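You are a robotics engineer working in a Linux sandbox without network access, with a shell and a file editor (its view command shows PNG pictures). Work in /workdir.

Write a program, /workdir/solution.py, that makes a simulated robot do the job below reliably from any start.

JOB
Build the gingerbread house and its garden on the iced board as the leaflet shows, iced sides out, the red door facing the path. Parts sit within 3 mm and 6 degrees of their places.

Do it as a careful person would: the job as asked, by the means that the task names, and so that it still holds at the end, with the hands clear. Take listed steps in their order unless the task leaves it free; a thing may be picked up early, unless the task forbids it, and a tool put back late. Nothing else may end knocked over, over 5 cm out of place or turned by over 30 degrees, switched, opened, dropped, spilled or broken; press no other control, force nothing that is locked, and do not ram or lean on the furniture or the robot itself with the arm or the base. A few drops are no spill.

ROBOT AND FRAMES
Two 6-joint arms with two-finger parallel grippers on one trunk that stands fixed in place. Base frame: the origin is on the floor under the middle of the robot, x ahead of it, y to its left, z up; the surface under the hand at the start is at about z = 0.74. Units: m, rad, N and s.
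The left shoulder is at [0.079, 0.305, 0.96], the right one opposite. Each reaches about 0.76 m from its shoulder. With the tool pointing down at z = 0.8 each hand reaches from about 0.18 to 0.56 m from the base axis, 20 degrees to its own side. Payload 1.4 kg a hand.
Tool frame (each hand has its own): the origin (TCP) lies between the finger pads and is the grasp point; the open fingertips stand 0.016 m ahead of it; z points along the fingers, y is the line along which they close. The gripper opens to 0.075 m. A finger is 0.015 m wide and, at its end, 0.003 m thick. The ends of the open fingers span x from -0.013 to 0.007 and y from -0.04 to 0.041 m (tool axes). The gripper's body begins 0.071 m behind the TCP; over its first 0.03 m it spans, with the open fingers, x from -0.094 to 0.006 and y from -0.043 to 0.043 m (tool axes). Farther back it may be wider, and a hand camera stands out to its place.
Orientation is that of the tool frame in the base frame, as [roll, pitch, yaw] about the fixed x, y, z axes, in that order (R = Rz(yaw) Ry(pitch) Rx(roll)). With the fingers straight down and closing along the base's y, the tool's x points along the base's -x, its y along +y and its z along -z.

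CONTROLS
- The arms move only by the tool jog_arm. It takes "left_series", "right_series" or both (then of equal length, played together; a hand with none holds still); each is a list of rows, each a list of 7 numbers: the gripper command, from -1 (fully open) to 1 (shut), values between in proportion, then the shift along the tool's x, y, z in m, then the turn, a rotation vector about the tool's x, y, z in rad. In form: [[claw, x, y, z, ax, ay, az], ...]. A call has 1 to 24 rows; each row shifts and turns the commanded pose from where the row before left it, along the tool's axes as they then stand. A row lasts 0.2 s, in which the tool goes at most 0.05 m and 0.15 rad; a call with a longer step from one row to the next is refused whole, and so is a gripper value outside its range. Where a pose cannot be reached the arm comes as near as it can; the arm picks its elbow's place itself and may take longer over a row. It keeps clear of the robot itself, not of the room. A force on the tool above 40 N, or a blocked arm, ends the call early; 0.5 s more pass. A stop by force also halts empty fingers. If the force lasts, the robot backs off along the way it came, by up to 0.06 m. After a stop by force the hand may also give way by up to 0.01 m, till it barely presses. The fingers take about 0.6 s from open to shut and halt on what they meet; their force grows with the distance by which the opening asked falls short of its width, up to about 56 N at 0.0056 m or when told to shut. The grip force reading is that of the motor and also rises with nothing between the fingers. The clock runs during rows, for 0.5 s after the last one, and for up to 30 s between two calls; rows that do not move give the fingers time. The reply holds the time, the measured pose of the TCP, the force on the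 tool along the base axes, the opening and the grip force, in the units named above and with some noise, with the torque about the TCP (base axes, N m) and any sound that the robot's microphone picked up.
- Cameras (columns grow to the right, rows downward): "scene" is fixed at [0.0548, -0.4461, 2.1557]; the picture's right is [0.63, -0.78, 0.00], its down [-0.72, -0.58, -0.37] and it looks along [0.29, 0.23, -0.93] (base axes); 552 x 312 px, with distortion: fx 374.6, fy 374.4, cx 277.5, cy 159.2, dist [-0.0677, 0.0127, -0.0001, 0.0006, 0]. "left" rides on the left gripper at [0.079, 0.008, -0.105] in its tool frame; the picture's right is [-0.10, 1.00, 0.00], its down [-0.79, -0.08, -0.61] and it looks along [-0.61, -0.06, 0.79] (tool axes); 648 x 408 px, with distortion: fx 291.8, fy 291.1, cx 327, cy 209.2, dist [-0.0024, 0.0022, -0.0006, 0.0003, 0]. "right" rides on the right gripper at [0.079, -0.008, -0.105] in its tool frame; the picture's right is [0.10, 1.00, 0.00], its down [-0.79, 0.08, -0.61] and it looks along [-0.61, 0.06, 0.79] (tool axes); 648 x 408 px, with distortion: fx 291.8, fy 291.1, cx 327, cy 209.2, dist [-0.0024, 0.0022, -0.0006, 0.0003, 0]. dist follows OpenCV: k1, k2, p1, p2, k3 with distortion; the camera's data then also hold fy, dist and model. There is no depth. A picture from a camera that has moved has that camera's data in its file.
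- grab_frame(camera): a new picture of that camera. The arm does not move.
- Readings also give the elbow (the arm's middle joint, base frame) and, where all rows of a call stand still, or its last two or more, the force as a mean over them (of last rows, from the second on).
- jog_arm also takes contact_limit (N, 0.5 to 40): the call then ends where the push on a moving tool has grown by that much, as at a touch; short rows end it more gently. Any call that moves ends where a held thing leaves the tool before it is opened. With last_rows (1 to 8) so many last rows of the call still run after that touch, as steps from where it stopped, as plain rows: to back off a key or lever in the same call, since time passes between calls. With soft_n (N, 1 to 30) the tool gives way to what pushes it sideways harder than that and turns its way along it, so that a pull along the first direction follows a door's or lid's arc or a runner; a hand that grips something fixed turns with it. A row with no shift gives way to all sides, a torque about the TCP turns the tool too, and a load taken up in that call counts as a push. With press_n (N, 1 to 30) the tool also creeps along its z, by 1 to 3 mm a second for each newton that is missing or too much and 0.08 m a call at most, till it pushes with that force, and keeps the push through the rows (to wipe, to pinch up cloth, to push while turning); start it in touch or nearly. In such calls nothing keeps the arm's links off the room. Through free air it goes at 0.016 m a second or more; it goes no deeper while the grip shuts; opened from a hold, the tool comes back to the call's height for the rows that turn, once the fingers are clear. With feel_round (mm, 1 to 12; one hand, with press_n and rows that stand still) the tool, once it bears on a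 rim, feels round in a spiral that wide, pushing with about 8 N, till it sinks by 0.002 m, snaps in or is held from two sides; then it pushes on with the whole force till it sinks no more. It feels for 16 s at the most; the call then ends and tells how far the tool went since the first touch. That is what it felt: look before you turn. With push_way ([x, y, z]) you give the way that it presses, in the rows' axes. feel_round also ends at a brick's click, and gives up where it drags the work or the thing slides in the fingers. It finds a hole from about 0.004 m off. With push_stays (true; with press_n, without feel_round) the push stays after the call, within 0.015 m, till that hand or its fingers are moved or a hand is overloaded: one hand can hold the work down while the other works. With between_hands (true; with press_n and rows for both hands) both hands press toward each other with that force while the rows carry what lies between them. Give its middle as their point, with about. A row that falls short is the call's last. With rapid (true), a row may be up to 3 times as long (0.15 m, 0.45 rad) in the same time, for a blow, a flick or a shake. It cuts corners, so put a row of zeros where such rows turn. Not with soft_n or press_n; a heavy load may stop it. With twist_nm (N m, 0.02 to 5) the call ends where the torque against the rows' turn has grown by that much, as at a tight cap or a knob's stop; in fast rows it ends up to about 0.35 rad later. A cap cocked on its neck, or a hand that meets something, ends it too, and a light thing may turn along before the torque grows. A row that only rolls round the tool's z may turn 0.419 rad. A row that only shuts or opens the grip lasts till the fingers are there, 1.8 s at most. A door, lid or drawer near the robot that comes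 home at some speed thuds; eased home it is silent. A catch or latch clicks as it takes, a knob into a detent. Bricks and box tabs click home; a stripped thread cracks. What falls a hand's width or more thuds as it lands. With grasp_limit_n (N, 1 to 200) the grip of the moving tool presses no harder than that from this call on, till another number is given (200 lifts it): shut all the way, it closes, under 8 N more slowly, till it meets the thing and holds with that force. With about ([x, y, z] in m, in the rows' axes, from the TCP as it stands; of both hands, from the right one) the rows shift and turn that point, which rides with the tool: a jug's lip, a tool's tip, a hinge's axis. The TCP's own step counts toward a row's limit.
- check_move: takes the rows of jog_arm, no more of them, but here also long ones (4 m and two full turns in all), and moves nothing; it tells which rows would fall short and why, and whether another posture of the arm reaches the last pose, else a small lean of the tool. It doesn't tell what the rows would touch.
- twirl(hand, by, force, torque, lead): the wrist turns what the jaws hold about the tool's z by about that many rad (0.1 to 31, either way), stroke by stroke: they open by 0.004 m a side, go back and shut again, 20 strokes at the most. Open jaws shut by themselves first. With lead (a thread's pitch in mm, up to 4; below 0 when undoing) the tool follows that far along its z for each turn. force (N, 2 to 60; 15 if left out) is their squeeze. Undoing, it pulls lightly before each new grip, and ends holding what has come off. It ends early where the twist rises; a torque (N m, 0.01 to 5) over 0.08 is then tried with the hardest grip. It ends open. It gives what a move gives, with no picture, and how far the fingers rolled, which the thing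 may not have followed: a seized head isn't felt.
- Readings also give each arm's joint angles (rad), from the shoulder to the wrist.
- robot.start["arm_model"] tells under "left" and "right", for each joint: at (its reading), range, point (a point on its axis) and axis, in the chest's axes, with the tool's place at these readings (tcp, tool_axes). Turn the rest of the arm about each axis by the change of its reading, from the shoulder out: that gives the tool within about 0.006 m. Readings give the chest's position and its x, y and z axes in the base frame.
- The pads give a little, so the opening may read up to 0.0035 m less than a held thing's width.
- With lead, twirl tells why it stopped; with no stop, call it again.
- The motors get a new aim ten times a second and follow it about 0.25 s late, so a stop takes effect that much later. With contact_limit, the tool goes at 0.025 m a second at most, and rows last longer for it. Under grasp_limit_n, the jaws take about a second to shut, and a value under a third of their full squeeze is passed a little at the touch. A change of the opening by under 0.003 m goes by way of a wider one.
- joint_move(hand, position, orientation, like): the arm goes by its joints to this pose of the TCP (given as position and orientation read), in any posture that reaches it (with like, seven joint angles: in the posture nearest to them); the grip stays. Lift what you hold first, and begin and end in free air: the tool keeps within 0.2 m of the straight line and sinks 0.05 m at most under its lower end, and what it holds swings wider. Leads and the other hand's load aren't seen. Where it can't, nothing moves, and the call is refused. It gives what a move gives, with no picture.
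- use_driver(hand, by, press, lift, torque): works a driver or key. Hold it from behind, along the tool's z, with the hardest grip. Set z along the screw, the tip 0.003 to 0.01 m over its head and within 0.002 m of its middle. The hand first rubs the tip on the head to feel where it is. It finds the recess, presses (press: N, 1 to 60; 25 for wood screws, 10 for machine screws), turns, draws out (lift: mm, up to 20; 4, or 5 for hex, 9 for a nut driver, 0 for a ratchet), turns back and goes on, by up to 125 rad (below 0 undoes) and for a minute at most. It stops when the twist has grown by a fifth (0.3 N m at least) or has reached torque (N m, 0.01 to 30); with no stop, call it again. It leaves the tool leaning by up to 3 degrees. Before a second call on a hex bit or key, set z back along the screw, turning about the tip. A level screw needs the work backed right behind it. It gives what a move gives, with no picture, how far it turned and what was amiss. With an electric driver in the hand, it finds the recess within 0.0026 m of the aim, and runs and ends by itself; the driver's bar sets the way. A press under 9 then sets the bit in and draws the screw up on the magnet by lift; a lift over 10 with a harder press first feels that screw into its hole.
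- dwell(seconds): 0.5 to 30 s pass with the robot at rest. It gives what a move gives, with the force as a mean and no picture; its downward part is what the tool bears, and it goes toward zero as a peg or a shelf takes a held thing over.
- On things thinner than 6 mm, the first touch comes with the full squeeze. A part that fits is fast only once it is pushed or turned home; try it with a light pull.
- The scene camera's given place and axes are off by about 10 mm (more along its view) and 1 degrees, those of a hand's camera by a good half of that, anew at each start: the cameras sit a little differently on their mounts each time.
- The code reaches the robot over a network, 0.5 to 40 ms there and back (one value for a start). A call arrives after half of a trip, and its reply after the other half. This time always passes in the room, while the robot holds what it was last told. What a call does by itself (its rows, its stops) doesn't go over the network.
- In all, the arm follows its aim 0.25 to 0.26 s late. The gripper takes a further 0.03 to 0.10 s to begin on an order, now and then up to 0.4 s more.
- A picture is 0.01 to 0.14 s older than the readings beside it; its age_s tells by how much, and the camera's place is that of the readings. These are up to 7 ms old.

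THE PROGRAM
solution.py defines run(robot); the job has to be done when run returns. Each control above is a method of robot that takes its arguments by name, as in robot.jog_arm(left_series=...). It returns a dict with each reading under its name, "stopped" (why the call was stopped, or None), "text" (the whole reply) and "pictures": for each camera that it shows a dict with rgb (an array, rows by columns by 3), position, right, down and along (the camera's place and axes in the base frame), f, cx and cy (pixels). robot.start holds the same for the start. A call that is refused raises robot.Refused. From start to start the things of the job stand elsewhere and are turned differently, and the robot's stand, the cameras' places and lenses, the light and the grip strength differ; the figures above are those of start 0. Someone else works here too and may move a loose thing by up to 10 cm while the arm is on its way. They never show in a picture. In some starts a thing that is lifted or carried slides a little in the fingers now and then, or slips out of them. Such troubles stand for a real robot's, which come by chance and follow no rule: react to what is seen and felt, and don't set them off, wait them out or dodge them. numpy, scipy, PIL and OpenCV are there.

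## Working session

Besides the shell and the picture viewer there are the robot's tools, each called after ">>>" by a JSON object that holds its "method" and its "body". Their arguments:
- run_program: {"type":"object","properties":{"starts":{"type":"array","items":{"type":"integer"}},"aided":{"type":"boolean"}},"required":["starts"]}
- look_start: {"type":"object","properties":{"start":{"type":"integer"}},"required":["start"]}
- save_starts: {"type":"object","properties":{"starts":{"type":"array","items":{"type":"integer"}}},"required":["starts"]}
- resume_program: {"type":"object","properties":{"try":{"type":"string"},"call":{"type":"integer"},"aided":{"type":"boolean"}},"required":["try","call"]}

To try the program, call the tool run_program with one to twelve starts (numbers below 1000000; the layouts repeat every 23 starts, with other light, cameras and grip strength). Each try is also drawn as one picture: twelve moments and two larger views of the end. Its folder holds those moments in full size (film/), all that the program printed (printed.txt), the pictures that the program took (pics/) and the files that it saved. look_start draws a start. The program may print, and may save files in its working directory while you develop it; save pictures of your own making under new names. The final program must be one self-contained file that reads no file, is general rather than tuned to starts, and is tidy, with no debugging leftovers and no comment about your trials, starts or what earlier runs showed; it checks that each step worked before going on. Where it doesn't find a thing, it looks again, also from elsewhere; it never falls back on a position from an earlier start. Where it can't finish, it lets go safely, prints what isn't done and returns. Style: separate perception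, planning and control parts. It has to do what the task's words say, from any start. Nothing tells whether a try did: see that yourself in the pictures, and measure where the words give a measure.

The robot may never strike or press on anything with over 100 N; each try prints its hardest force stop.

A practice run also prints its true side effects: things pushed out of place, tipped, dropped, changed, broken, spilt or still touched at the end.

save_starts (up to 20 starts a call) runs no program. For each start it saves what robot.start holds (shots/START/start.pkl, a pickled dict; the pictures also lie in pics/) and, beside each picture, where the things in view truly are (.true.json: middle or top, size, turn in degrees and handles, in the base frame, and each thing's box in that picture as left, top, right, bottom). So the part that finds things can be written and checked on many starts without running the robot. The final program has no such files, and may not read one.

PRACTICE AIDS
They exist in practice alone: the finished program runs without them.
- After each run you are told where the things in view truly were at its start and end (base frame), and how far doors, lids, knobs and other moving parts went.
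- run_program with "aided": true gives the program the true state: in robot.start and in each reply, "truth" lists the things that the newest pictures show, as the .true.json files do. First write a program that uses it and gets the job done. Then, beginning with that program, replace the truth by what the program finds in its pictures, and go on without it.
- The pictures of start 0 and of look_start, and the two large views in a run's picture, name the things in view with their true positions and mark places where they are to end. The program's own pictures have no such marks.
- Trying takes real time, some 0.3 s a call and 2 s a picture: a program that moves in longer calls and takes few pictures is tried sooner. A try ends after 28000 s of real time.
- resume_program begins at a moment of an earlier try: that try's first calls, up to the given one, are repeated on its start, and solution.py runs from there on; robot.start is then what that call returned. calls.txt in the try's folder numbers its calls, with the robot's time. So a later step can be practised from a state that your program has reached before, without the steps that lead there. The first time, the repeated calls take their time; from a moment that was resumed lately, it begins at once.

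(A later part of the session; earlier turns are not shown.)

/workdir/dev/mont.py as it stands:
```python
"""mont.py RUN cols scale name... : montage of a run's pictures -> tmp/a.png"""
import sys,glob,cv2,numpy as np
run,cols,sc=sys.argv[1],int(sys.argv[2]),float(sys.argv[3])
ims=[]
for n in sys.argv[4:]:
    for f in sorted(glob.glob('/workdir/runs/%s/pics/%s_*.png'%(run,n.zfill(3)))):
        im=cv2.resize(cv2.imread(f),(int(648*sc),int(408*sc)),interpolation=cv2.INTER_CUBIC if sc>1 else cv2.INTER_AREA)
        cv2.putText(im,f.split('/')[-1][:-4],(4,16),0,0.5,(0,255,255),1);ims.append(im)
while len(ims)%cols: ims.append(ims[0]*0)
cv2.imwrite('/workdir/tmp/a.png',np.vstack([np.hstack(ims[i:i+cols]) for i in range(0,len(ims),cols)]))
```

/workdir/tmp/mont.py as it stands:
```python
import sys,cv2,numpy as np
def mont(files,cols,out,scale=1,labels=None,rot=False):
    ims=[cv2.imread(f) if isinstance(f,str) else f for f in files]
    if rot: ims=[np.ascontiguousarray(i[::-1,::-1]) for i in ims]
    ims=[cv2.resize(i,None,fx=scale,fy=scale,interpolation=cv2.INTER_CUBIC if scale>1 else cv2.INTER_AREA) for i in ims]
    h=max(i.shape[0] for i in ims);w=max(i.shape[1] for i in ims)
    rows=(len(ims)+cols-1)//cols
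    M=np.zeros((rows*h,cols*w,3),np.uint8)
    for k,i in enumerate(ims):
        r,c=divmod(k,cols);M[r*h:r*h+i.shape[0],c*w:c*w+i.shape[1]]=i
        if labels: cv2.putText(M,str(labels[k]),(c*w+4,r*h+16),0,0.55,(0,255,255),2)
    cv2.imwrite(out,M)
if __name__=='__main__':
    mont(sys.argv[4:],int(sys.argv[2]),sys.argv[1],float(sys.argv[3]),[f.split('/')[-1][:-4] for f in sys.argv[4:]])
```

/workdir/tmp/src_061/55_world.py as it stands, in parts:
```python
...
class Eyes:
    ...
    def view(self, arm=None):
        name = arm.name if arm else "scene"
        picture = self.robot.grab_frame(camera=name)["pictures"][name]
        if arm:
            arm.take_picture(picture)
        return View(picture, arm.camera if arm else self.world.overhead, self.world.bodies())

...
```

View /workdir/runs/061_start146/film.png

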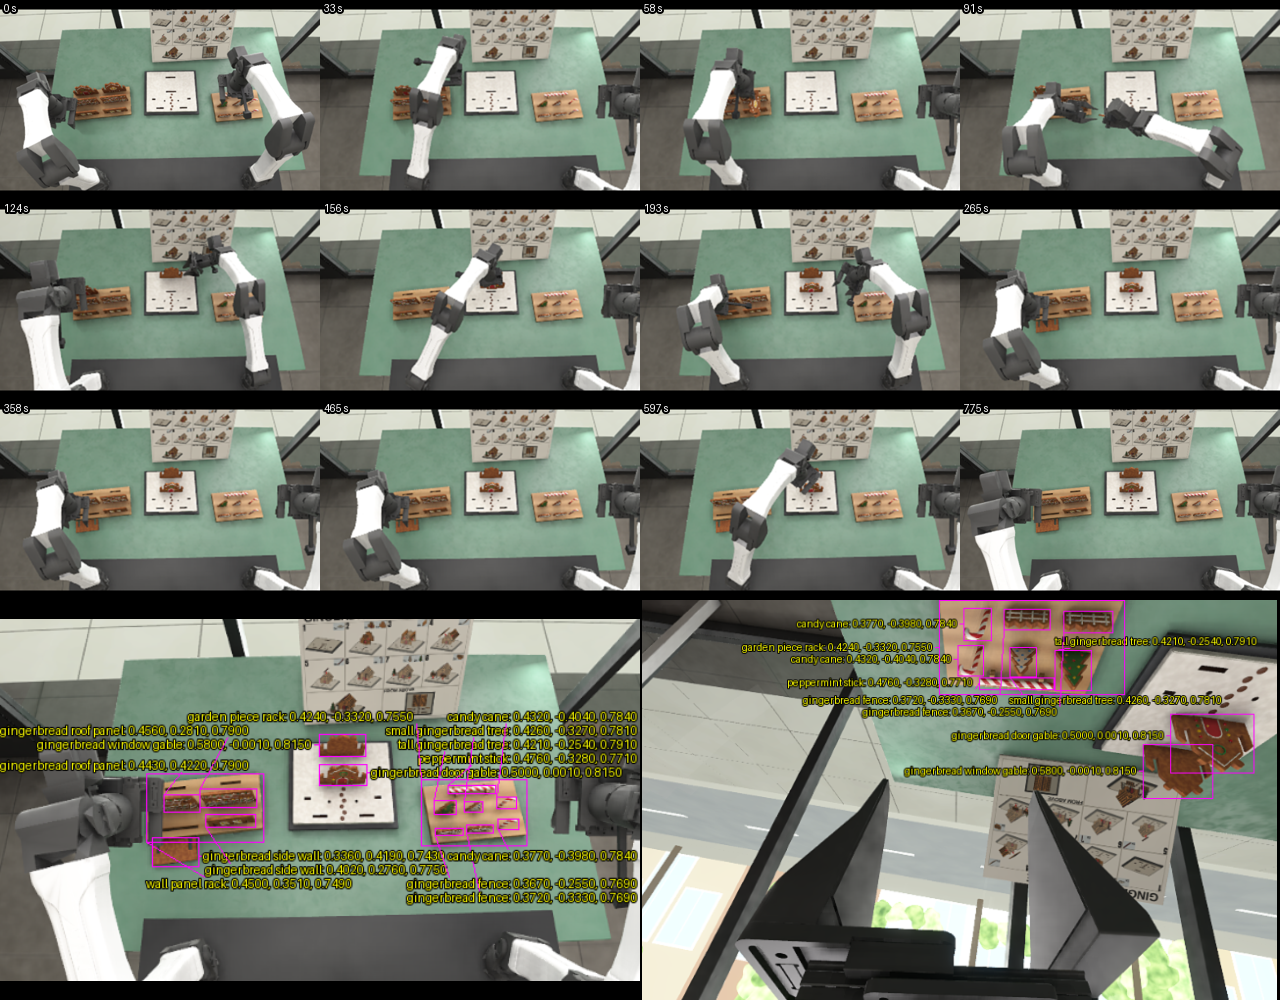

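```bash
cd /workdir; for s in 139 143 146; do echo == $s; awk '{d=$2-p; if(d>9) printf "%s@%s(+%.0f,%s) ", $1,$2,d,$4; p=$2}' runs/061_start$s/calls.txt | cut -c1-900; echo; ls runs/061_start$s/pics | grep png | tr '\n' ' ' | sed 's/.png//g; s/_left/l/g; s/_right/r/g; s/_scene/s/g'; echo; done; sed -n '/^SPANS/,/^}/p' src/30_kit.py; grep -n "def wall_shape" -A22 src/30_kit.py;  grep -n "def rack_shape" -A25 src/30_kit.py; grep -n "^RACKS" -A14 src/30_kit.py
```

```text
== 139
1@12.7(+13,jog_arm) 11@52.4(+23,jog_arm) 37@98.4(+10,jog_arm) 172@326.7(+16,jog_arm) 183@371.5(+22,jog_arm) 189@389.6(+9,jog_arm) 193@410.0(+17,jog_arm) 199@429.1(+10,jog_arm) 203@455.4(+23,jog_arm) 209@474.9(+10,jog_arm) 213@497.1(+19,jog_arm) 219@519.4(+13,jog_arm) 230@552.9(+19,jog_arm) 236@571.4(+10,jog_arm) 240@593.0(+18,jog_arm) 246@613.8(+12,jog_arm) 265@661.9(+24,jog_arm) 271@680.6(+10,jog_arm) 275@701.2(+17,jog_arm) 285@739.1(+17,jog_arm) 291@757.3(+9,jog_arm) 295@776.5(+16,jog_arm) 301@796.2(+11,jog_arm) 

000l 000r 000s 003r 005r 009l 012l 018l 020l 023l 046l 051l 053l 057l 075r 081r 082l 086r 087l 100l 104l 105r 109l 110r 125l 126r 129l 130r 132l 133r 136l 137r 142l 144l 146l 159l 160r 162l 163r 165l 166r 168l 169r 172l 173r 179l 181l 183l 198l 201l 205l 208r 212l 214l 217l 220r 223l 226l 228l 232r 235l 237l 240l 243r 246l 248l 251l 254r 259l 265l 267l 270l 273r 276l 278l 281l 284r 289l 291l 293l 303l 305l 308l 311r 314l 316l 319l 322r 325l 327l 330l 333r 336l 338l 340l 344r 349l 351l 353l 367l 
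== 143
1@14.5(+14,jog_arm) 11@42.2(+11,jog_arm) 148@277.3(+16,jog_arm) 158@308.2(+15,jog_arm) 183@363.3(+17,jog_arm) 208@431.9(+25,jog_arm) 210@463.5(+32,jog_arm) 214@484.5(+18,jog_arm) 218@514.6(+27,jog_arm) 242@571.6(+19,jog_arm) 244@598.2(+26,jog_arm) 250@624.3(+17,jog_arm) 254@652.1(+24,jog_arm) 282@713.3(+18,jog_arm) 284@736.9(+24,jog_arm) 290@762.6(+17,jog_arm) 294@790.9(+25,jog_arm) 301@815.6(+13,jog_arm) 317@856.8(+16,jog_arm) 319@879.2(+22,jog_arm) 323@898.7(+17,jog_arm) 327@926.1(+24,jog_arm) 333@950.4(+14,jog_arm) 352@995.3(+16,jog_arm) 354@1017.7(+22,jog_arm) 358@1037.1(+16,jog_arm) 362@1064.1(+24,jog_arm) 368@1084.9(+11,jog_arm) 372@1103.7(+16,jog_arm) 374@1126.0(+22,jog_arm) 378@1145.3(+16,jog_arm) 382@1171.8(+23,jog_arm) 388@1192.2(+10,jog_arm) 392@1215.6(+20,jog_arm) 398@1239.2(+14,jog_arm) 420@1294.5(+22,jog_arm) 422@1318.5(+24,jog_arm) 428@1343.7(+15,jog_arm) 

000l 000r 000s 003r 005r 009l 012l 019l 022l 025l 041r 048r 049l 053r 054l 070l 076l 077r 080l 081r 094l 095r 097l 098r 100l 101r 104l 105r 108l 109r 114l 116l 119l 131l 132r 134l 135r 138l 139r 142l 143r 146l 147r 154l 156l 159l 173l 175l 178l 181r 184l 187l 189l 193r 198l 200l 203l 212l 215l 217l 221r 226l 228l 231l 240l 242l 245l 248l 250l 252l 255l 258l 261r 267r 269r 272r 279l 281l 284l 289l 291l 293l 295l 298l 302r 308r 310r 314r 323l 325l 327l 332l 334l 336l 338l 341l 345r 350l 352l 354l 361l 363l 365l 367l 370l 372l 374l 376l 380r 385l 387l 389l 398l 401l 403l 405l 407l 410l 412l 414l 417r 420l 422l 425l 427l 429l 431l 433l 436l 439r 442l 444l 446l 449r 456l 458l 461l 471l 473l 475l 478l 481r 487l 489l 492l 
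== 146
1@12.3(+12,jog_arm) 136@237.6(+22,jog_arm) 142@265.4(+17,jog_arm) 146@287.6(+18,jog_arm) 152@312.5(+15,jog_arm) 156@332.8(+16,jog_arm) 162@358.5(+16,jog_arm) 166@380.3(+18,jog_arm) 172@408.2(+18,jog_arm) 176@437.2(+25,jog_arm) 182@465.4(+18,jog_arm) 186@489.4(+20,jog_arm) 192@516.9(+17,jog_arm) 196@545.5(+25,jog_arm) 202@573.7(+18,jog_arm) 206@596.7(+19,jog_arm) 212@624.0(+17,jog_arm) 216@645.7(+18,jog_arm) 222@672.0(+16,jog_arm) 226@698.3(+22,jog_arm) 232@725.0(+17,jog_arm) 236@747.5(+18,jog_arm) 242@773.6(+16,jog_arm) 

000l 000r 000s 003r 005r 009l 012l 018l 020l 025l 042r 047r 048l 052r 053l 066r 067l 069r 070l 073r 074l 077r 078l 082r 083l 086r 087l 095l 097l 101l 114l 115r 118l 119r 121l 122r 126l 127r 131l 132r 138l 140l 144l 158l 161l 164l 167r 171l 173l 176l 179r 183l 185l 188l 191r 195l 197l 200l 203r 207l 209l 212l 215r 219l 221l 223l 227r 230l 233l 235l 239r 242l 244l 247l 250r 253l 255l 258l 261r 264l 266l 269l 272r 275l 277l 280l 283r 
SPANS = {  # where a piece that lies flat has two opposite edges: x, z, width, direction, and whether a notch is tight
    **dict.fromkeys(("door gable", "window gable"), [(0, -7, 50, 0, False)] + [span for k in (-1, 1) for span in (
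        (52.45 * k, 42, 10.7, 0, True), (26.9 * k, 91.5, 12.7, -45 * k, False))]),
    "wall": [(x, 29, 58, 90, False) for x in (-27, -14, 0, 14, 27)],
    "roof": [(53.65 * k, 57.4, 16.7, 0, True) for k in (-1, 1)],
    "tall tree": [(0, -7, 16, 0, False), (0, 1, 52.8, 0, False), (0, 29.5, 40.2, 0, False)],
    "small tree": [(0, -7, 16, 0, False), (0, 1, 41.4, 0, False), (0, 22, 31.8, 0, False)],
    "fence": [(0, 12, 60, 0, False), (0, -7, 36, 0, False)],
    "cane": [(0, z, 7.7, 0, False) for z in (0, 12, 24, 36)], "stick": []}

HOUSE = {  # the height at which the gables hold each part of the house
    "door gable": 0.0, "window gable": 0.0, "wall": 0.03, "roof": 0.09, "stick": 0.09}

RACKS = {
    "panel rack": [
        ("door gable", at(-71.4, 54.2, 0.5)), ("window gable", at(71.4, 54.2, 0.5)),
        ("roof", at(-71.4, 0, -11.5)), ("roof", at(71.4, 0, -11.5)),
        ("wall", at(-71.4, -54.2, -12)), ("wall", at(71.4, -54.2, -12))],
    "garden rack": [
        ("tall tree", at(-77.5, 2.3)), ("small tree", at(-3.5, 2.3)),
        ("fence", at(-79.8, -51.8, 0.5)), ("fence", at(-1.4, -51.8, 0.5)),
        ("cane", at(52.7, -52, -1.3) @ turn(y=0.05)), ("cane", at(62.7, 2, -1.3) @ turn(y=0.05)),
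        ("stick", at(0, 52.4, 13.6))]}


class Place:
    """Where a piece goes on the board or in a rack, and the straight way by which it gets there."""

    def __init__(self, support, name, kind, pose, way=(0, 0, 1), depth=TENON, mouth=None):
        self.support, self.name, self.kind, self.pose = support, name, kind, pose
        self.way = np.array(way) / norm(way)
        self.depth = depth * MM  # this far back along its way, the piece is clear of all
        self.mouth = (mouth or depth) * MM  # and from here on it is guided
        self.drop = 0.006 if kind == "stick" else 0.0  # a groove leaves no room for the fingers
        self.loose = kind in ("roof", "stick")  # these are not centred by what they rest on
        self.slack = 0.0 if self.loose else 0.004  # the others drop home by themselves from this much higher
        self.piece = None
        self.upright, self.lean = self, 0.0

    def ways_in(self):
        """A gable that the hand cannot hold upright over its slot may go in leaning."""
        leans = (12, 15, 18) if "gable" in self.kind and self.support.name == "board" else ()
        return [self] + [self.leaning(lean * DEG) for lean in leans]

    def leaning(self, lean):
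        """This place, with the piece wedged in the mouth of its slot and leaning towards the robot."""
        sunk, foot = (SLOT - THICK * np.cos(lean)) / np.sin(lean) + 1, shifts(self.pose[:3, 3])
        pose = (foot @ at(0, 0.3 - SLOT / 2) @ turn(x=lean) @ at(0, THICK / 2, TENON - sunk)
                @ inverse(foot) @ self.pose)
        place = Place(self.support, self.name, self.kind, pose, pose[:3, 2], sunk)
        place.upright, place.lean, place.slack = self, lean, 0.0
        return place

    def turned(self, yaw):
        return Place(self.support, self.name, self.kind, shifts(self.pose[:3, 3]) @ turn(z=yaw))

    def poses(self):
        """All poses, alike to look at, in which the piece may be let go."""
        pose = shifts(self.way * self.drop) @ self.pose
        if self.kind != "stick":
            return pose[None]
        return np.array([pose @ turn(z=flip) @ turn(x=roll * DEG)
                         for flip in (0, np.pi) for roll in range(0, 360, 15)])

    def likely_poses(self):
        """How a piece may come to rest here, in the base frame: true, leaning, turned or caught on the rim."""
        poses = [way.pose for way in self.ways_in()[:2]]
        if "gable" in self.kind:
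            poses += [self.pose @ turn(x=lean * DEG) for lean in (-5, 5)]
        if self.kind == "cane":
            poses += [self.turned(yaw * DEG).pose for yaw in range(0, 360, 45)]
        if self.kind == "fence":
            poses += [self.pose @ at(30 * k, 0) @ turn(y=13 * k * DEG) @ at(-reach * k, 0)
                      for k in (-1, 1) for reach in (31, 35)]
        return self.support.pose @ np.array(poses)

    def miss(self, piece):
        """From where the middle of a piece belongs to where it is, in the support's axes."""
        return apply(inverse(self.support.pose), piece.middle) - apply(self.pose, piece.shape.middle)

    def holds(self, piece, tolerance=0.003):
        pose = inverse(self.support.pose) @ piece.pose
        turned = norm(offset(self.pose, pose)[3:])
        if self.kind == "stick":
            turned = np.arccos(min(abs(self.pose[:3, 0] @ pose[:3, 0]), 1))
        return piece.name == self.kind and norm(self.miss(piece)) < tolerance and turned < tolerance * 35

    def props(self, piece):
        """Whether the piece is a gable that has its foot in this place and leans towards the robot."""
        pose, feet = inverse(self.support.pose) @ piece.pose, JOINTS[self.kind]
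        return (piece.name == self.kind and "gable" in self.kind and pose[1, 2] < -2 * DEG
                and np.abs(apply(pose, feet) - apply(self.pose, feet)).max() < 0.009)

    def bears(self, piece):
        """Whether the piece is down in this place, if not quite true."""
        return self.props(piece) or self.holds(piece, 0.007) and self.miss(piece) @ self.way < 0.0025


def leaflet_steps(board=None):
    return [Place(board, *step) for step in (
        ("back gable", "window gable", at(0, 75.8, 0, 180)),
        ("front gable", "door gable", at(0, -4.7)),
        ("left wall", "wall", at(-42.25, 35.55, 0, -90), (0, 0, 1), 71, 29.5),
        ("right wall", "wall", at(42.25, 35.55, 0, 90), (0, 0, 1), 71, 29.5),
        ("left roof", "roof", roof_place(-1), (-1, 0, 1)),
        ("right roof", "roof", roof_place(1), (1, 0, 1)),
        ("ridge", "stick", at(0, 35.55, 115.4, 90), (0, 0, 1), 2),
        ("left cane", "cane", at(-34.25, -54.05, -1, 180)),
        ("right cane", "cane", at(34.25, -54.05, -1)),
        ("left tree", "tall tree", at(-88.6, -45)),
        ("right tree", "small tree", at(88.6, -45)),
        ("left fence", "fence", at(-58.25, -92.3)),
        ("right fence", "fence", at(58.25, -92.3)))]


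def finger_shape(side):
    """A finger in the tool's axes; the inside of its tip lies at y = 0."""
    shape = Shape()
    z = np.array([-44.6, -32.9, -15.1, 13.8])
    front, back = np.full(4, 8.5), np.array([-65.2, -48.4, -33.1, -5.2])
    inner, outer = (z[-1] - z) * 0.057, np.array([20.3, 15.6, 7.9, 2.4])
    a, b, c, d = (np.c_[x, side * y, z] for x, y in
                  ((front, inner), (front, outer), (back, outer), (back, inner)))
    faces = [np.r_[b, a[::-1]], np.r_[a, d[::-1]], [a[-1], b[-1], c[-1], d[-1]]]
    faces += [[p[i], p[i + 1], q[i + 1], q[i]] for p, q in ((c, b), (d, c)) for i in range(3)]
    for face in faces:
        shape.face([np.array(face)[::side]], "metal")

    def span(x0, x1, y0, y1, z0, z1):
        return (x0, min(side * y0, side * y1), z0), (x1, max(side * y0, side * y1), z1)

    shape.box(*span(-92, 9.5, 1, 26.5, -70, -43.7), "hidden")
    shape.box(*span(-92, 9.5, -33.5, 27.5, -77.5, -69), "hidden", solid=False)
    shape.block(*span(-6, 8.5, 0, 5, 2, 15.5))
    shape.block(*span(-17, 8.5, 1, 8.5, -14, 2))
    shape.block(*span(-32, 8.5, 2, 14, -28, -14))
    shape.block(*span(-48, 8.5, 2, 20, -44, -28))
    shape.block(*span(-15, -1, 0.5, 8, -35, 6.5), 44 * DEG)
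    shape.block(*span(-11, 5, 2, 20, -85, -35), 48 * DEG)
    return shape.finish()


def palm_shape():
    """The gripper's body, its motor and its camera."""
    shape = Shape()
    shape.box((-94, -48, -101), (7, 48, -75), "hidden")
    shape.box((-75, -31, -205), (-13, 31, -101), "hidden")
    shape.box((-13, -14, -135), (68, 14, -105), "hidden")
    shape.box((68, -22, -132), (100, 22, -98), "hidden")
    return shape.finish()


def wake_shape():
    """The room behind a hand: for its wrist however bent, and for drawing back."""
    shape = Shape()
    shape.box((-119, -75, -300), (31, 75, -130), "hidden")
    shape.block((-94, -48, -130), (7, 48, -101))
    shape.block((31, -24, -192), (104, 24, -96))
    return shape.finish()


def link_shapes():
    """Upper arm, forearm and wrist; the robot wants extra room round the elbow."""
    upper, fore, wrist = Shape(), Shape(), Shape()
    upper.box((-35, -40, -35), (35, 40, 299), "hidden")
    fore.box((-35, -35, 5), (275, 35, 95), "hidden")
    fore.block((-75, -75, -50), (75, 75, 135))
    wrist.box((-31, -35, -40), (105, 35, 80), "hidden")
    return [shape.finish() for shape in (upper, fore, wrist)]
60:def wall_shape():
61-    shape = Shape()
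62-    shape.panel(mirrored([(35.6, 0), (35.6, 31.5), (44.9, 31.5), (44.9, 0), (55.9, 0), (55.9, 58)]))
63-    for x in (-16.15, 16.15):
64-        shape.ice(rectangle(x - 8.9, 18.2, x + 8.9, 37.8), "pane")
65-        for k in (-1, 0, 1):
66-            shape.pipe([(x + 8.9 * k, 17.5), (x + 8.9 * k, 38.5)], 2.1, 1.6)
67-            shape.pipe([(x - 9.6, 28 + 9.8 * k), (x + 9.6, 28 + 9.8 * k)], 2.1, 1.6)
68-    for part in ((-55.9, 31.5, 55.9, 58), (-35.6, 0, 35.6, 31.5), (-55.9, 0, -44.9, 31.5), (44.9, 0, 55.9, 31.5)):
69-        slab(shape, *part)
70-    return shape.finish()
71-
72-
73-def roof_shape():
74-    shape = Shape()
75-    shape.panel(rectangle(-62, 0, 62, 88), [rectangle(35.2 * k, 49.2, 45.3 * k, 65.6) for k in (-1, 1)])
76-    for z, paint, count in ((79.7, "green", 6), (62.55, "red", 3), (44.5, "yellow", 6),
77-                            (29.6, "green", 6), (15.2, "red", 6)):
78-        for x in 19.16 * (np.arange(count) - (count - 1) / 2):
79-            shape.pipe(arc(x, z, 9.85, 10.0, 180, 360, 7), 1.6, 1.6)
80-            shape.sweet(x, z - 2.2, paint, *SWEET)
81-    for part in ((-62, 0, 62, 49.2), (-62, 65.6, 62, 88), (-35.2, 0, 35.2, 88), (-62, 0, -45.3, 88), (45.3, 0, 62, 88)):
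82-        slab(shape, *part)
155:def rack_shape(name):
156-    shape, half_length = Shape(), 145 if name == "panel rack" else 120
157-    shape.box((-half_length, -75, -18), (half_length, 75, 0), "wood")
158-    for kind, seat in RACKS[name]:
159-        if kind != "stick":
160-            shape.face([lying(socket(kind, *seat[:2, 3] / MM), 0.05)], "slot")
161-    for x in (-40, 40) if name == "garden rack" else ():
162-        for near, far, top in ((40.9, 45.9, 13), (45.9, 58.9, 8.2), (58.9, 63.9, 13)):
163-            shape.box((x - 4, near, 0), (x + 4, far, top), "wood")
164-    return shape.finish()
165-
166-
167-def leaflet_shape():
168-    shape = Shape()
169-    shape.box((-200, -1, 0), (200, 1, 286), "snow", solid=False)
170-    shape.block((-210, -5, 0), (210, 40, 296))
171-    return shape.finish()
172-
173-
174-def at(x, y, z=0.0, yaw=0.0):
175-    return shift(x * MM, y * MM, z * MM) @ turn(z=yaw * DEG)
176-
177-
178-def roof_place(side):
179-    return at(0, 35.55, APEX, 90 * side) @ turn(x=-45 * DEG) @ at(0, -THICK / 2, -88)
180-
214:RACKS = {
215-    "panel rack": [
216-        ("door gable", at(-71.4, 54.2, 0.5)), ("window gable", at(71.4, 54.2, 0.5)),
217-        ("roof", at(-71.4, 0, -11.5)), ("roof", at(71.4, 0, -11.5)),
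218-        ("wall", at(-71.4, -54.2, -12)), ("wall", at(71.4, -54.2, -12))],
219-    "garden rack": [
220-        ("tall tree", at(-77.5, 2.3)), ("small tree", at(-3.5, 2.3)),
221-        ("fence", at(-79.8, -51.8, 0.5)), ("fence", at(-1.4, -51.8, 0.5)),
222-        ("cane", at(52.7, -52, -1.3) @ turn(y=0.05)), ("cane", at(62.7, 2, -1.3) @ turn(y=0.05)),
223-        ("stick", at(0, 52.4, 13.6))]}
224-
225-
226-class Place:
227-    """Where a piece goes on the board or in a rack, and the straight way by which it gets there."""
228-
```

```bash
cd /workdir; cat dev/hooks.py; cat dev/x1.py; for f in x9 x10 x11; do echo "## $f"; cat dev/$f.py; done; cat dev/lib.py | head -60
```

```text
# ---- development hooks (not part of the final program) ----
import pickle,time,zlib,base64,traceback
np.set_printoptions(precision=2,suppress=True,linewidth=190)
class Spy:
    def __init__(s,robot):
        s.robot=robot;s.start=robot.start;s.Refused=robot.Refused;s.n=0;s.log=[];s.truth=robot.start.get('truth');s.pics=0;s.t=0;s.limit=2700
    def __getattr__(s,name):
        f=getattr(s.robot,name)
        def call(**kw):
            if time.time()-T0>s.limit: raise SystemError('time cap')
            s.n+=1;r=f(**kw)
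            if r.get('truth'): s.truth=r['truth']
            s.t=r.get('time',s.t)
            k={a:b for a,b in r.items() if a!='pictures'}
            k['pictures']={c:{a:b for a,b in p.items() if a!='rgb'} for c,p in (r.get('pictures') or {}).items()}
            for c,p in (r.get('pictures') or {}).items(): p['call']=s.n+CALL0;p['cam']=c;s.pics+=1
            s.log.append((name,kw,k))
            if r.get('stopped'): print('  !! call',s.n+CALL0,'STOPPED',r['stopped'])
            for line in r.get('text','').split('\n'):
                if any(w in line.lower() for w in ('sound','heard','thud','click','crack','short','reach','clear')) and name!='check_move': print('  !! call',s.n+CALL0,line[:300])
            return r
        return call
CALL0=0;SPY=None;B=None;FITS=[];STATES={}
def all_bodies(W): return [W.overhead,W.board,W.leaflet]+W.racks+W.pieces+[b for a in W.arms for b in [a.tool,a.camera]+a.fingers]
def get_state(B):
    W=B.world;L=all_bodies(W);T=L+[a.flaws for a in W.arms];ix=lambda b:None if b is None else T.index(b)
    plain=lambda o:{k:copy.deepcopy(v) for k,v in vars(o).items() if isinstance(v,(np.ndarray,float,int,bool,np.floating))}
    return dict(bodies=[(b.local.copy(),ix(b.parent)) for b in L],unknown=[ix(b) for b in W.unknown],strays=[ix(b) for b in W.strays],slots=[(ix(t),r) for t,r in W.belief.slots.items()],cov=W.belief.covariance.copy(),
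      arms=[(plain(a),a.flaws.values.copy(),ix(a.held),plain(B.drives[a])) for a in W.arms],places=[ix(p.piece) for p in W.places])
def set_state(B,S):
    W=B.world;L=all_bodies(W);T=L+[a.flaws for a in W.arms];at_=lambda i:None if i is None else T[i]
    for b,(l,p) in zip(L,S['bodies']): b.local=l.copy();b.parent=at_(p)
    W.unknown=[T[i] for i in S['unknown']];W.strays={T[i] for i in S.get('strays',[])};W.belief.slots={T[i]:r for i,r in S['slots']};W.belief.covariance=S['cov'].copy()
    for a,(p,f,h,d) in zip(W.arms,S['arms']): vars(a).update(copy.deepcopy(p));a.flaws.values=f.copy();a.held=at_(h);vars(B.drives[a]).update(copy.deepcopy(d))
    for p,i in zip(W.places,S['places']): p.piece=at_(i)
def mark(tag='',quiet=False):
    STATES[SPY.n+CALL0]=get_state(B)
    if not quiet: print('== call %d t=%.0f real=%.0f %s'%(SPY.n+CALL0,SPY.t,time.time()-T0,tag),flush=True)
_V=View.__init__
def _vi(s,picture,camera,bodies): _V(s,picture,camera,bodies);s.call=(picture.get('call',0),camera.name.split()[0])
View.__init__=_vi
_F=Fit.__init__;STAGE={ROUGH:'R',NORMAL:'N',FINE:'F'}
def _fi(s,belief,views,wanted,stages=NORMAL):
    L=all_bodies(B.world) if B else None
    if B: S=get_state(B);S['cov']=S['cov'][np.triu_indices(len(S['cov']))].astype(np.float32)
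    if B: FITS.append(dict(state=S,views=[v.call for v in views],wanted=[L.index(b) for b in wanted],stages=stages))
    _F(s,belief,views,wanted,stages)
    if not B: return
    ag=['%s %d/%.2f'%(b.name,*s.agreement([b])) for b in wanted if s.agreement([b])[0]>10]
    mv=['%s %.1f/%.0f'%(b.name,norm(p[:3])*1e3,norm(p[3:])*1e3) for b,p in zip(s.free,s.step.reshape(-1,6)) if norm(p[:3])>7e-4 or norm(p[3:])>0.012]
    LAST[0]=('   fit%d %s %s: %s | %s'%(len(FITS)-1,STAGE.get(stages,'?'),' '.join('%d%s'%(c,n[0]) for c,n in FITS[-1]['views']),', '.join(ag),', '.join(mv)))
    if VERBOSE: print(LAST[0])
Fit.__init__=_fi
LAST=[''];_M=Eyes.match
def _ma(s,*a,**k):
    r=_M(s,*a,**k)
    if not r: print('   REJECTED' if VERBOSE else 'REJ'+LAST[0])
    return r
Eyes.match=_ma
_G=Drive.glide
def _gl(s,*goals,**k):
    goal=goals[-1];e0=goal[:3,3]-s.arm.tool.pose[:3,3];q0=s.arm.joints;want=s.arm.solve(goal)-s.arm.solve(s.arm.tool.pose)
    r=_G(s,*goals,**k);e=s.arm.tool.pose[:3,3]-goal[:3,3]
    if SEAT[0] and k.get('pace')==0.004: _note(B,'peck',SEAT[0].misses())
    if VERBOSE>1: print('   glide%d %s by %s left %s rot %.0f | dq %s miss %s'%(SPY.n+CALL0,s.arm.name[0],np.round(e0*1e3,1),np.round(e*1e3,1),norm(offset(goal,s.arm.tool.pose)[3:])*1e3,np.round(want*1e3).astype(int),np.round((s.arm.joints-q0-want)*1e3).astype(int)))
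    return r
Drive.glide=_gl
def _note(s,word,m):
    arm=next((a for a in s.world.arms if a.held),None)
    c=m.mean(axis=0)*1e3;d=(m[-1]-m[0])*500
    print(' %s%s(%.1f %.1f %.1f%s)'%(word[0] if word!='placed' else word,SPY.n+CALL0 if word!='hover' else '',*c,'' if norm(d)<.5 else ' ~%.1f'%norm(d)),end='\n' if word=='placed' else '' if word!='peck' else 'F%.0f'%norm(SPY.log[-1][2][arm.name+'_force']))
_ME=Builder.measure
def _me(s,seating): _ME(s,seating);_note(s,'seen',seating.misses())
Builder.measure=_me
_LO=Builder.lower;SEAT=[None]
def _lo(s,seating,f):
    SEAT[0]=seating
    try: return _LO(s,seating,f)
    finally: SEAT[0]=None
Builder.lower=_lo
_CK=Builder.check
def _ck(s,place,c):
    piece=place.piece;_CK(s,place,c);_note(s,'placed',place.miss(piece)[None])
Builder.check=_ck
_PLAN=Builder.plan
def _plan(s,place): s.route=_PLAN(s,place);return s.route
Builder.plan=_plan
_P=Drive.pinch
def _pi(s,w,f):
    r=_P(s,w,f)
    if not r or w>0.007 and not f or not (8<s.arm.squeeze<60 if f else 3.2<s.arm.squeeze<11): print('   %d pinch %s %.1f -> %.1f mm %.1f N'%(SPY.n+CALL0,s.arm.name,w*1e3,s.arm.opening*1e3,s.arm.squeeze))
    return r
Drive.pinch=_pi
def _wrap(name):
    f=getattr(Builder,name)
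    def g(s,*a):
        if name in('take','hand_over','insert'): print(' > %s%s %.1f %s'%(name,'' if s.route.place in s.world.places else ' VIA',s.route.cost,' '.join(desc(*h) for h in s.route.holds[(name!='take'):3 if name=='take' else 2])))
        else: print(' > %d %s %s'%(SPY.n+CALL0,name,a[0].name if a else ''),np.round(offset(a[0].pose,a[1])*1e3) if name=='shove' else '')
        try: return f(s,*a)
        finally: mark('',True)
    setattr(Builder,name,g)
for _n in ('take','hand_over','insert','search','locate','inspect','adjust','shove','stand_up','set_down'): _wrap(_n)
_EI=Builder.ease_in
def _ei(s,seating): print(' EASE',end='');_EI(s,seating)
Builder.ease_in=_ei
_T=Eyes.track
def _tr(s,views,piece,*a):
    l0=piece.local;n=len(FITS);r=_T(s,views,piece,*a);d=offset(inverse(l0),inverse(piece.local))*1e3
    if not r: print('   TRACK FAILED',LAST[0])
    elif norm(d[:3])>3 or norm(d[3:])>60: print('   SLID fit%d'%n,np.round(d).astype(int))
    return r
Eyes.track=_tr
_CH=Builder.inspect
def _ch(s):
    had=[p for p in s.world.places if p.piece];_CH(s)
    print('   misses',' '.join('%s(%.1f %.1f %.1f)'%(p.name,*p.miss(p.piece)*1e3) for p in s.world.places if p.piece))
    for p in had:
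        if not p.piece: print('   UNPLACED',p.name,LAST[0])
Builder.inspect=_ch
_RV=Eyes.review
def _rv(s,views):
    r=_RV(s,views)
    if not r or min(r.values())<0.55: print('   REVIEW',LAST[0])
    return r
Eyes.review=_rv
VERBOSE=1;STATE=None;KEEP=('Trying','SLID','UNPLACED','MISSING','!!','Error','end;','FAILED')
def desc(a,g):
    P=g.poses;v=lambda x:''.join('%+d'%round(10*c) for c in x);return '%s(w%.0f %.0f,%.0f z%s y%s c%.1f)'%(a.name[0],g.widths*1e3,P[0,3]*1e3,P[2,3]*1e3,v(P[:3,2]),v(P[:3,1]),g.costs)
def run(robot):
    global SPY,B,T0
    T0=time.time();SPY=Spy(robot)
    import sys,io
    out=sys.stdout;buf=sys.stdout=io.StringIO()
    try: _run(robot)
    finally:
        sys.stdout=out;t=buf.getvalue();open('notes.txt','w').write(t)
        keep=[l[:150] for l in t.split('\n') if any(w in l for w in KEEP)]
        print('\n'.join(keep[:6]+keep[6:][-5:]))
def _run(robot):
    global B
    if STATE:
        SPY.start,state=pickle.loads(zlib.decompress(base64.b64decode(STATE)));SPY.t=robot.start.get('time',0)
        for p in SPY.start['pictures'].values(): p['rgb']=np.zeros(p['rgb'],np.uint8)
    START=dict(SPY.start,pictures={c:dict(p,rgb=p['rgb'].shape) for c,p in SPY.start['pictures'].items()})
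    B=Builder(SPY)
    if STATE: set_state(B,state)
    try: main(B)
    except SystemError: print('cap')
    except Exception: print(traceback.format_exc())
    mark('end; pictures %d'%SPY.pics)
    print('MISSING',B.undone(),'cpu %.0f'%time.process_time())
    open('log.pkl','wb').write(zlib.compress(pickle.dumps(dict(log=SPY.log,fits=FITS,states=STATES,call0=CALL0,start=START))))
_RL=Builder.release
def _rl(s,seating): _RL(s,seating);mark(seating.place.name)
Builder.release=_rl

def main(B):
    if STATE: B.survey=lambda:None
    B.build();B.tidy_up()
VERBOSE=0
## x9

def main(B):
    W=B.world;B.survey()
    for name in ('cane','stick'):
        piece=next(p for p in W.pieces if p.name==name)
        for k in range(3):
            if B.draw_near([piece]): continue
            arm,g=min(B.planner.first_holds(piece),key=lambda c:c[1].costs.min());g=g[g.costs.argmin()]
            B.route=Route(piece,W.places[0],0,[(arm,g)])
            try: B.take(arm,piece,g)
            except Stuck as e: print('!!',e)
            if arm.held: break
        if not arm.held: continue
        d=B.drives[arm];o=['%.1f/%.1f'%(arm.opening*1e3,arm.squeeze)]
        try:
            for w in ((8.4,6.4,4.4,0) if name=='stick' else (4.4,2.4,0)):
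                d.jaws(w*MM);o.append('%.1f:%.1f/%.1f'%(w,arm.opening*1e3,arm.squeeze))
            SPY.dwell(seconds=2)
            print('!!',name,*o)
            B.advance(W.homes[piece])
        except Stuck as e: print('!!',name,e,*o)
        if arm.held: return
VERBOSE=0
## x10

LIMIT=1080
def main(B):
    W=B.world;seed=int(abs(SPY.start['left_position'][0])*1e4+abs(SPY.start['right_position'][1])*1e6);rng=np.random.default_rng(seed)
    B.survey();B.survey=lambda:None
    mode=seed%3
    if mode==2: W.places[:]=[W.places[i] for i in 7+rng.permutation(6)]
    p={0:(1,1,.5,.5,.5,.5,.5),1:(0,0,.8,.8,1,1,1),2:(1,)*6}[mode]
    when={pl:(rng.integers(0,75) if rng.random()<q else 10**6) for pl,q in zip(W.places,p)}
    rows=collections.Counter();P=Drive.play;DROPS=[]
    def play(s,poses,grip,options):
        arm=s.arm;pl=B.next_place()
        if arm.held and pl in when and not W.other(arm).held and grip==s.grip and not SEAT[0] and arm.held not in W.strays and CARRY[0]:
            left=when[pl]-rows[pl];rows[pl]+=len(poses)
            if left<len(poses):
                del when[pl];P(s,poses[:max(left,1)],grip,{});piece=arm.held;m=piece.middle
                z=[0.]*6;o=max(grip-0.3,-1)
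                r=SPY.jog_arm(**{arm.name+'_series':[[o]+z]*4});crash='crash' in r['text']
                r=SPY.jog_arm(**{arm.name+'_series':[[grip]+z]})
                for a in W.arms: a.take_reading(r)
                print('\nDROP call %d %s from %s %s'%(SPY.n,piece.name,np.round(m,3),'CRASH' if crash or 'crash' in r['text'] else ''))
                if arm.has_dropped(): raise Stuck('a piece has slipped out of the fingers')
                return poses[max(left,1):]
        return P(s,poses,grip,options)
    Drive.play=play
    CARRY=[False]
    def carrying(cls,name):
        f=getattr(cls,name)
        def g(*a,**k):
            CARRY[0]=True
            try: return f(*a,**k)
            finally: CARRY[0]=False
        setattr(cls,name,g)
    carrying(Drive,'travel');carrying(Drive,'settle')
    S=Builder.search
    def search(s,piece):
        S(s,piece);print('FOUND call %d %s at %s ny %.2f on %s %s'%(SPY.n,piece.name,np.round(piece.middle,4),piece.pose[2,1],piece.parent and piece.parent.name,'stray' if piece in W.strays else 'seated'))
    Builder.search=search
    ST=Builder.step
    def step(s,place):
        if time.time()-T0>LIMIT and not B.held(): raise TimeoutError
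        return ST(s,place)
    Builder.step=step
    try:
        while True:
            B.build();pl=B.next_place()
            if pl is None: break
            print('FAILED',pl.name)
            for a in W.arms:
                if a.held: B.set_down(a)
            for q in W.pieces:
                if q in W.unknown: raise TimeoutError
            gone=[q for q in W.places if q.piece is None and (q.kind==pl.kind or q.kind in HOUSE and pl.kind in HOUSE)]
            W.places[:]=[q for q in W.places if q not in gone]
            for q in W.places: when.setdefault(q,rng.integers(0,75)) if q.piece is None else 0
    except TimeoutError: pass
VERBOSE=0
KEEP=('Error','end;')
## x11

LIMIT=1250
def main(B):
    W=B.world;seed=int(abs(SPY.start['left_position'][0])*1e4+abs(SPY.start['right_position'][1])*1e6);rng=np.random.default_rng(seed)
    SPY.limit=LIMIT
    B.survey()
    kinds=['stick','cane','wall','fence','wall','tall tree','roof','cane','small tree','door gable','stick','window gable']
    kinds=list(np.roll(kinds,seed%12))
    P=Drive.play;CARRY=[False];TODO=[None]
    def drop(s):
        arm=s.arm;piece=arm.held;m=piece.middle;TODO[0]=None;grip=s.grip
        z=[0.]*6;o=max(grip-0.3,-1)
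        r=SPY.jog_arm(**{arm.name+'_series':[[o]+z]*4})
        r=SPY.jog_arm(**{arm.name+'_series':[[grip]+z]})
        for a in W.arms: a.take_reading(r)
        print('\nDROP call %d %s from %s'%(SPY.n,piece.name,np.round(m,3)))
        if arm.has_dropped(): raise Stuck('a piece has slipped out of the fingers')
    def play(s,poses,grip,options):
        arm=s.arm
        if arm.held and TODO[0] is not None and not W.other(arm).held and grip==s.grip and CARRY[0] and arm.width<0.0115:
            left=TODO[0];TODO[0]-=len(poses)
            if left<len(poses):
                P(s,poses[:max(left,1)],grip,{});drop(s);return poses[max(left,1):]
        return P(s,poses,grip,options)
    Drive.play=play
    def carrying(cls,name):
        f=getattr(cls,name)
        def g(*a,**k):
            CARRY[0]=True
            try: return f(*a,**k)
            finally: CARRY[0]=False
        setattr(cls,name,g)
    carrying(Drive,'travel')
    PW=Builder.post_watch
    def pw(s,seating,*h):
        if TODO[0] is not None: drop(s.drives[seating.arm])
        return PW(s,seating,*h)
    Builder.post_watch=pw
    S=Builder.search
    def search(s,piece):
        S(s,piece);print('FOUND call %d %s at %s ny %.2f on %s %s'%(SPY.n,piece.name,np.round(piece.middle,4),piece.pose[2,1],piece.parent and piece.parent.name,'stray' if piece in W.strays else 'seated'))
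    Builder.search=search
    def crashed(n0): return any('crash' in k.get('text','') for _,_,k in SPY.log[n0:])
    def junk():
        for a in W.arms:
            if a.held:
                q=a.held;a.held=None;W.lose(q);B.drives[a].jaws(0.03)
        for q in W.pieces:
            if q in W.unknown: W.unknown.remove(q);q.put(shift(3,0,0));q.name='junk'
            if q in W.strays: W.strays.discard(q);q.name='junk'
    for kind in kinds:
        place=next((p for p in W.places if p.kind==kind and p.piece is None),None)
        if place is None or not B.free_pieces(place): continue
        n0,mishaps,drops=SPY.n,0,0;TODO[0]=int(rng.integers(0,50));target=place
        while target.piece is None or B.is_crooked(target):
            try:
                if drops and kind in('wall','roof','stick') and B.held() and (B.planner.route(B.held(),place,[(a,present_grasp(a)) for a in W.arms if a.held]).holds[1:]==[]): break
                B.step(target)
            except Stuck as m:
                print('Trying again: %s.'%m);mishaps+=1;drops+='slipped' in str(m)
                with contextlib.suppress(Stuck): B.recover()
                if mishaps>4 or crashed(n0): break
        ok=target.piece is not None or bool(B.held()) and mishaps<=4 and not crashed(n0)
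        print('RESULT %s %s calls %d mishaps %d'%(kind,'CRASH' if crashed(n0) else 'ok' if ok else 'FAILED',SPY.n-n0,mishaps));TODO[0]=None
        if ok and B.held():
            for _ in range(4):
                with contextlib.suppress(Stuck):
                    if B.held():
                        a=next(a for a in W.arms if a.held);q=a.held;B.set_down(a);q.name='junk'
        if not ok or B.held(): junk()
VERBOSE=0
KEEP=('Error',)
import glob as _g,pickle,json,time,sys
import os
if os.path.exists("/workdir/tmp/a.png"): os.remove("/workdir/tmp/a.png")
for _f in sorted(_g.glob('/workdir/src/*.py')): exec(compile(open(_f).read(),_f,'exec'))
np.set_printoptions(precision=3,suppress=True,linewidth=170)
sys.path.insert(0,'/workdir/tmp')
from mont import mont
def overlay(e,s=2):
    v=e.view;I=cv2.resize(np.clip(v.photo,0,255).astype(np.uint8)[:,:,::-1],None,fx=s,fy=s,interpolation=cv2.INTER_CUBIC)
    for p,o in zip(e.pixels,e.found() if len(e.pixels) else []):
        q=(p+.5)*s*e.shrink-.5
        cv2.circle(I,(int(q[0]*8),int(q[1]*8)),int(3*s),(0,255,0) if o else (255,0,255),-1,cv2.LINE_AA,3)
    return np.ascontiguousarray(I[::-1,::-1]) if v.size[0]>600 else I
def synth(v,learn=True):
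    I=np.clip(Drawing(v,1).paint(v.photo,learn),0,255).astype(np.uint8)[:,:,::-1]
    return np.ascontiguousarray(I[::-1,::-1] if v.size[0]>600 else I)
def start_of(n): return pickle.load(open(f'/workdir/shots/{n}/start.pkl','rb'))
def truth_of(n):
    T={}
    for f in _g.glob(f'/workdir/shots/{n}/pics/*.true.json'):
        for t in json.load(open(f))['things']:
            for k,m in (('iced house board','board'),('wall panel rack','panel rack'),('garden piece rack','garden rack')):
                if t['name']==k: T[m]=(t['centre'][0],t['centre'][1],t['yaw'])
    return T
```

```bash
cd /workdir; cat > tmp/m1.py <<'E'
import sys,glob,cv2,numpy as np
ims=[];sc=float(sys.argv[2]);cols=int(sys.argv[1])
for a in sys.argv[3:]:
    r,n=a.split(':');f=glob.glob('/workdir/runs/%s*/pics/%s_*.png'%(r,n.zfill(3)))[0]
    im=cv2.imread(f)
    if 'scene' not in f: im=np.ascontiguousarray(im[::-1,::-1])
    im=cv2.resize(im,(int(648*sc),int(408*sc)),interpolation=cv2.INTER_AREA);cv2.putText(im,a,(4,16),0,0.5,(0,255,255),1);ims.append(im)
while len(ims)%cols: ims.append(ims[0]*0)
cv2.imwrite('/workdir/tmp/a.png',np.vstack([np.hstack(ims[i:i+cols]) for i in range(0,len(ims),cols)]))
E
python3 tmp/m1.py 4 0.62 061_start146:140 061_start146:144 061_start146:158 061_start146:161 061_start139:181 061_start139:183 061_start139:198 061_start139:201 061_start143:156 061_start143:159 061_start143:173 061_start143:175 061_start143:187 061_start143:189 061_start143:198 061_start143:203
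sed -n 112,137p runs/061_start146/calls.txt | tr '\n' ';'; echo; sed -n 148,173p runs/061_start139/calls.txt | tr '\n' ';'; echo; sed -n 125,210p runs/061_start143/calls.txt | tr '\n' ';' | sed 's/jog_arm/j/g; s/grab_frame/P/g'
```

```text
112 186.1 s jog_arm;113 187.4 s jog_arm;114 188.5 s jog_arm;115 188.6 s grab_frame;116 190.2 s jog_arm;117 190.3 s grab_frame;118 191.5 s jog_arm;119 193.2 s jog_arm;120 193.2 s grab_frame;121 194.5 s jog_arm;122 195.6 s jog_arm;123 196.8 s jog_arm;124 198.1 s jog_arm;125 199.4 s jog_arm;126 200.5 s jog_arm;127 201.8 s jog_arm;128 204.3 s jog_arm;129 205.1 s joint_move;130 205.8 s joint_move;131 210.8 s jog_arm;132 212.1 s jog_arm;133 212.1 s grab_frame;134 215.7 s jog_arm;135 215.7 s grab_frame;136 237.6 s jog_arm;137 237.6 s grab_frame;
148 280.6 s jog_arm;149 281.7 s jog_arm;150 282.8 s jog_arm;151 282.8 s grab_frame;152 284.5 s jog_arm;153 284.5 s grab_frame;154 286.4 s jog_arm;155 286.4 s grab_frame;156 287.8 s jog_arm;157 288.9 s jog_arm;158 290.2 s jog_arm;159 291.5 s jog_arm;160 292.8 s jog_arm;161 293.9 s jog_arm;162 295.2 s jog_arm;163 298.4 s jog_arm;164 299.1 s joint_move;165 299.9 s joint_move;166 305.2 s jog_arm;167 306.1 s jog_arm;168 307.5 s jog_arm;169 307.5 s grab_frame;170 310.3 s jog_arm;171 310.3 s grab_frame;172 326.7 s jog_arm;173 329.7 s jog_arm;
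125 227.4 s j;126 228.6 s j;127 229.7 s j;128 229.7 s P;129 231.5 s j;130 231.6 s P;131 233.5 s j;132 233.5 s P;133 234.8 s j;134 235.9 s j;135 237.2 s j;136 238.6 s j;137 239.7 s j;138 241.0 s j;139 245.0 s j;140 249.6 s j;141 250.4 s joint_move;142 251.1 s joint_move;143 256.6 s j;144 257.9 s j;145 257.9 s P;146 261.2 s j;147 261.3 s P;148 277.3 s j;149 277.3 s P;150 281.0 s j;151 284.2 s j;152 284.2 s P;153 287.5 s j;154 289.8 s j;155 289.8 s P;156 293.1 s j;157 293.1 s P;158 308.2 s j;159 308.2 s P;160 311.9 s j;161 315.1 s j;162 315.1 s P;163 318.4 s j;164 322.9 s j;165 324.2 s j;166 325.6 s j;167 325.6 s P;168 326.7 s j;169 326.8 s P;170 328.6 s j;171 328.6 s P;172 329.9 s j;173 332.8 s j;174 333.5 s joint_move;175 334.2 s joint_move;176 335.3 s j;177 336.7 s j;178 338.8 s j;179 343.4 s j;180 343.4 s P;181 346.7 s j;182 346.7 s P;183 363.3 s j;184 363.3 s P;185 367.0 s j;186 370.3 s j;187 370.3 s P;188 373.6 s j;189 378.9 s j;190 380.3 s j;191 381.6 s j;192 381.6 s P;193 383.2 s j;194 383.2 s P;195 384.5 s j;196 386.2 s j;197 386.2 s P;198 387.5 s j;199 388.6 s j;200 389.7 s j;201 394.9 s j;202 396.2 s j;203 398.3 s j;204 403.5 s j;205 403.6 s P;206 406.9 s j;207 406.9 s P;208 431.9 s j;209 431.9 s P;210 463.5 s j;
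```

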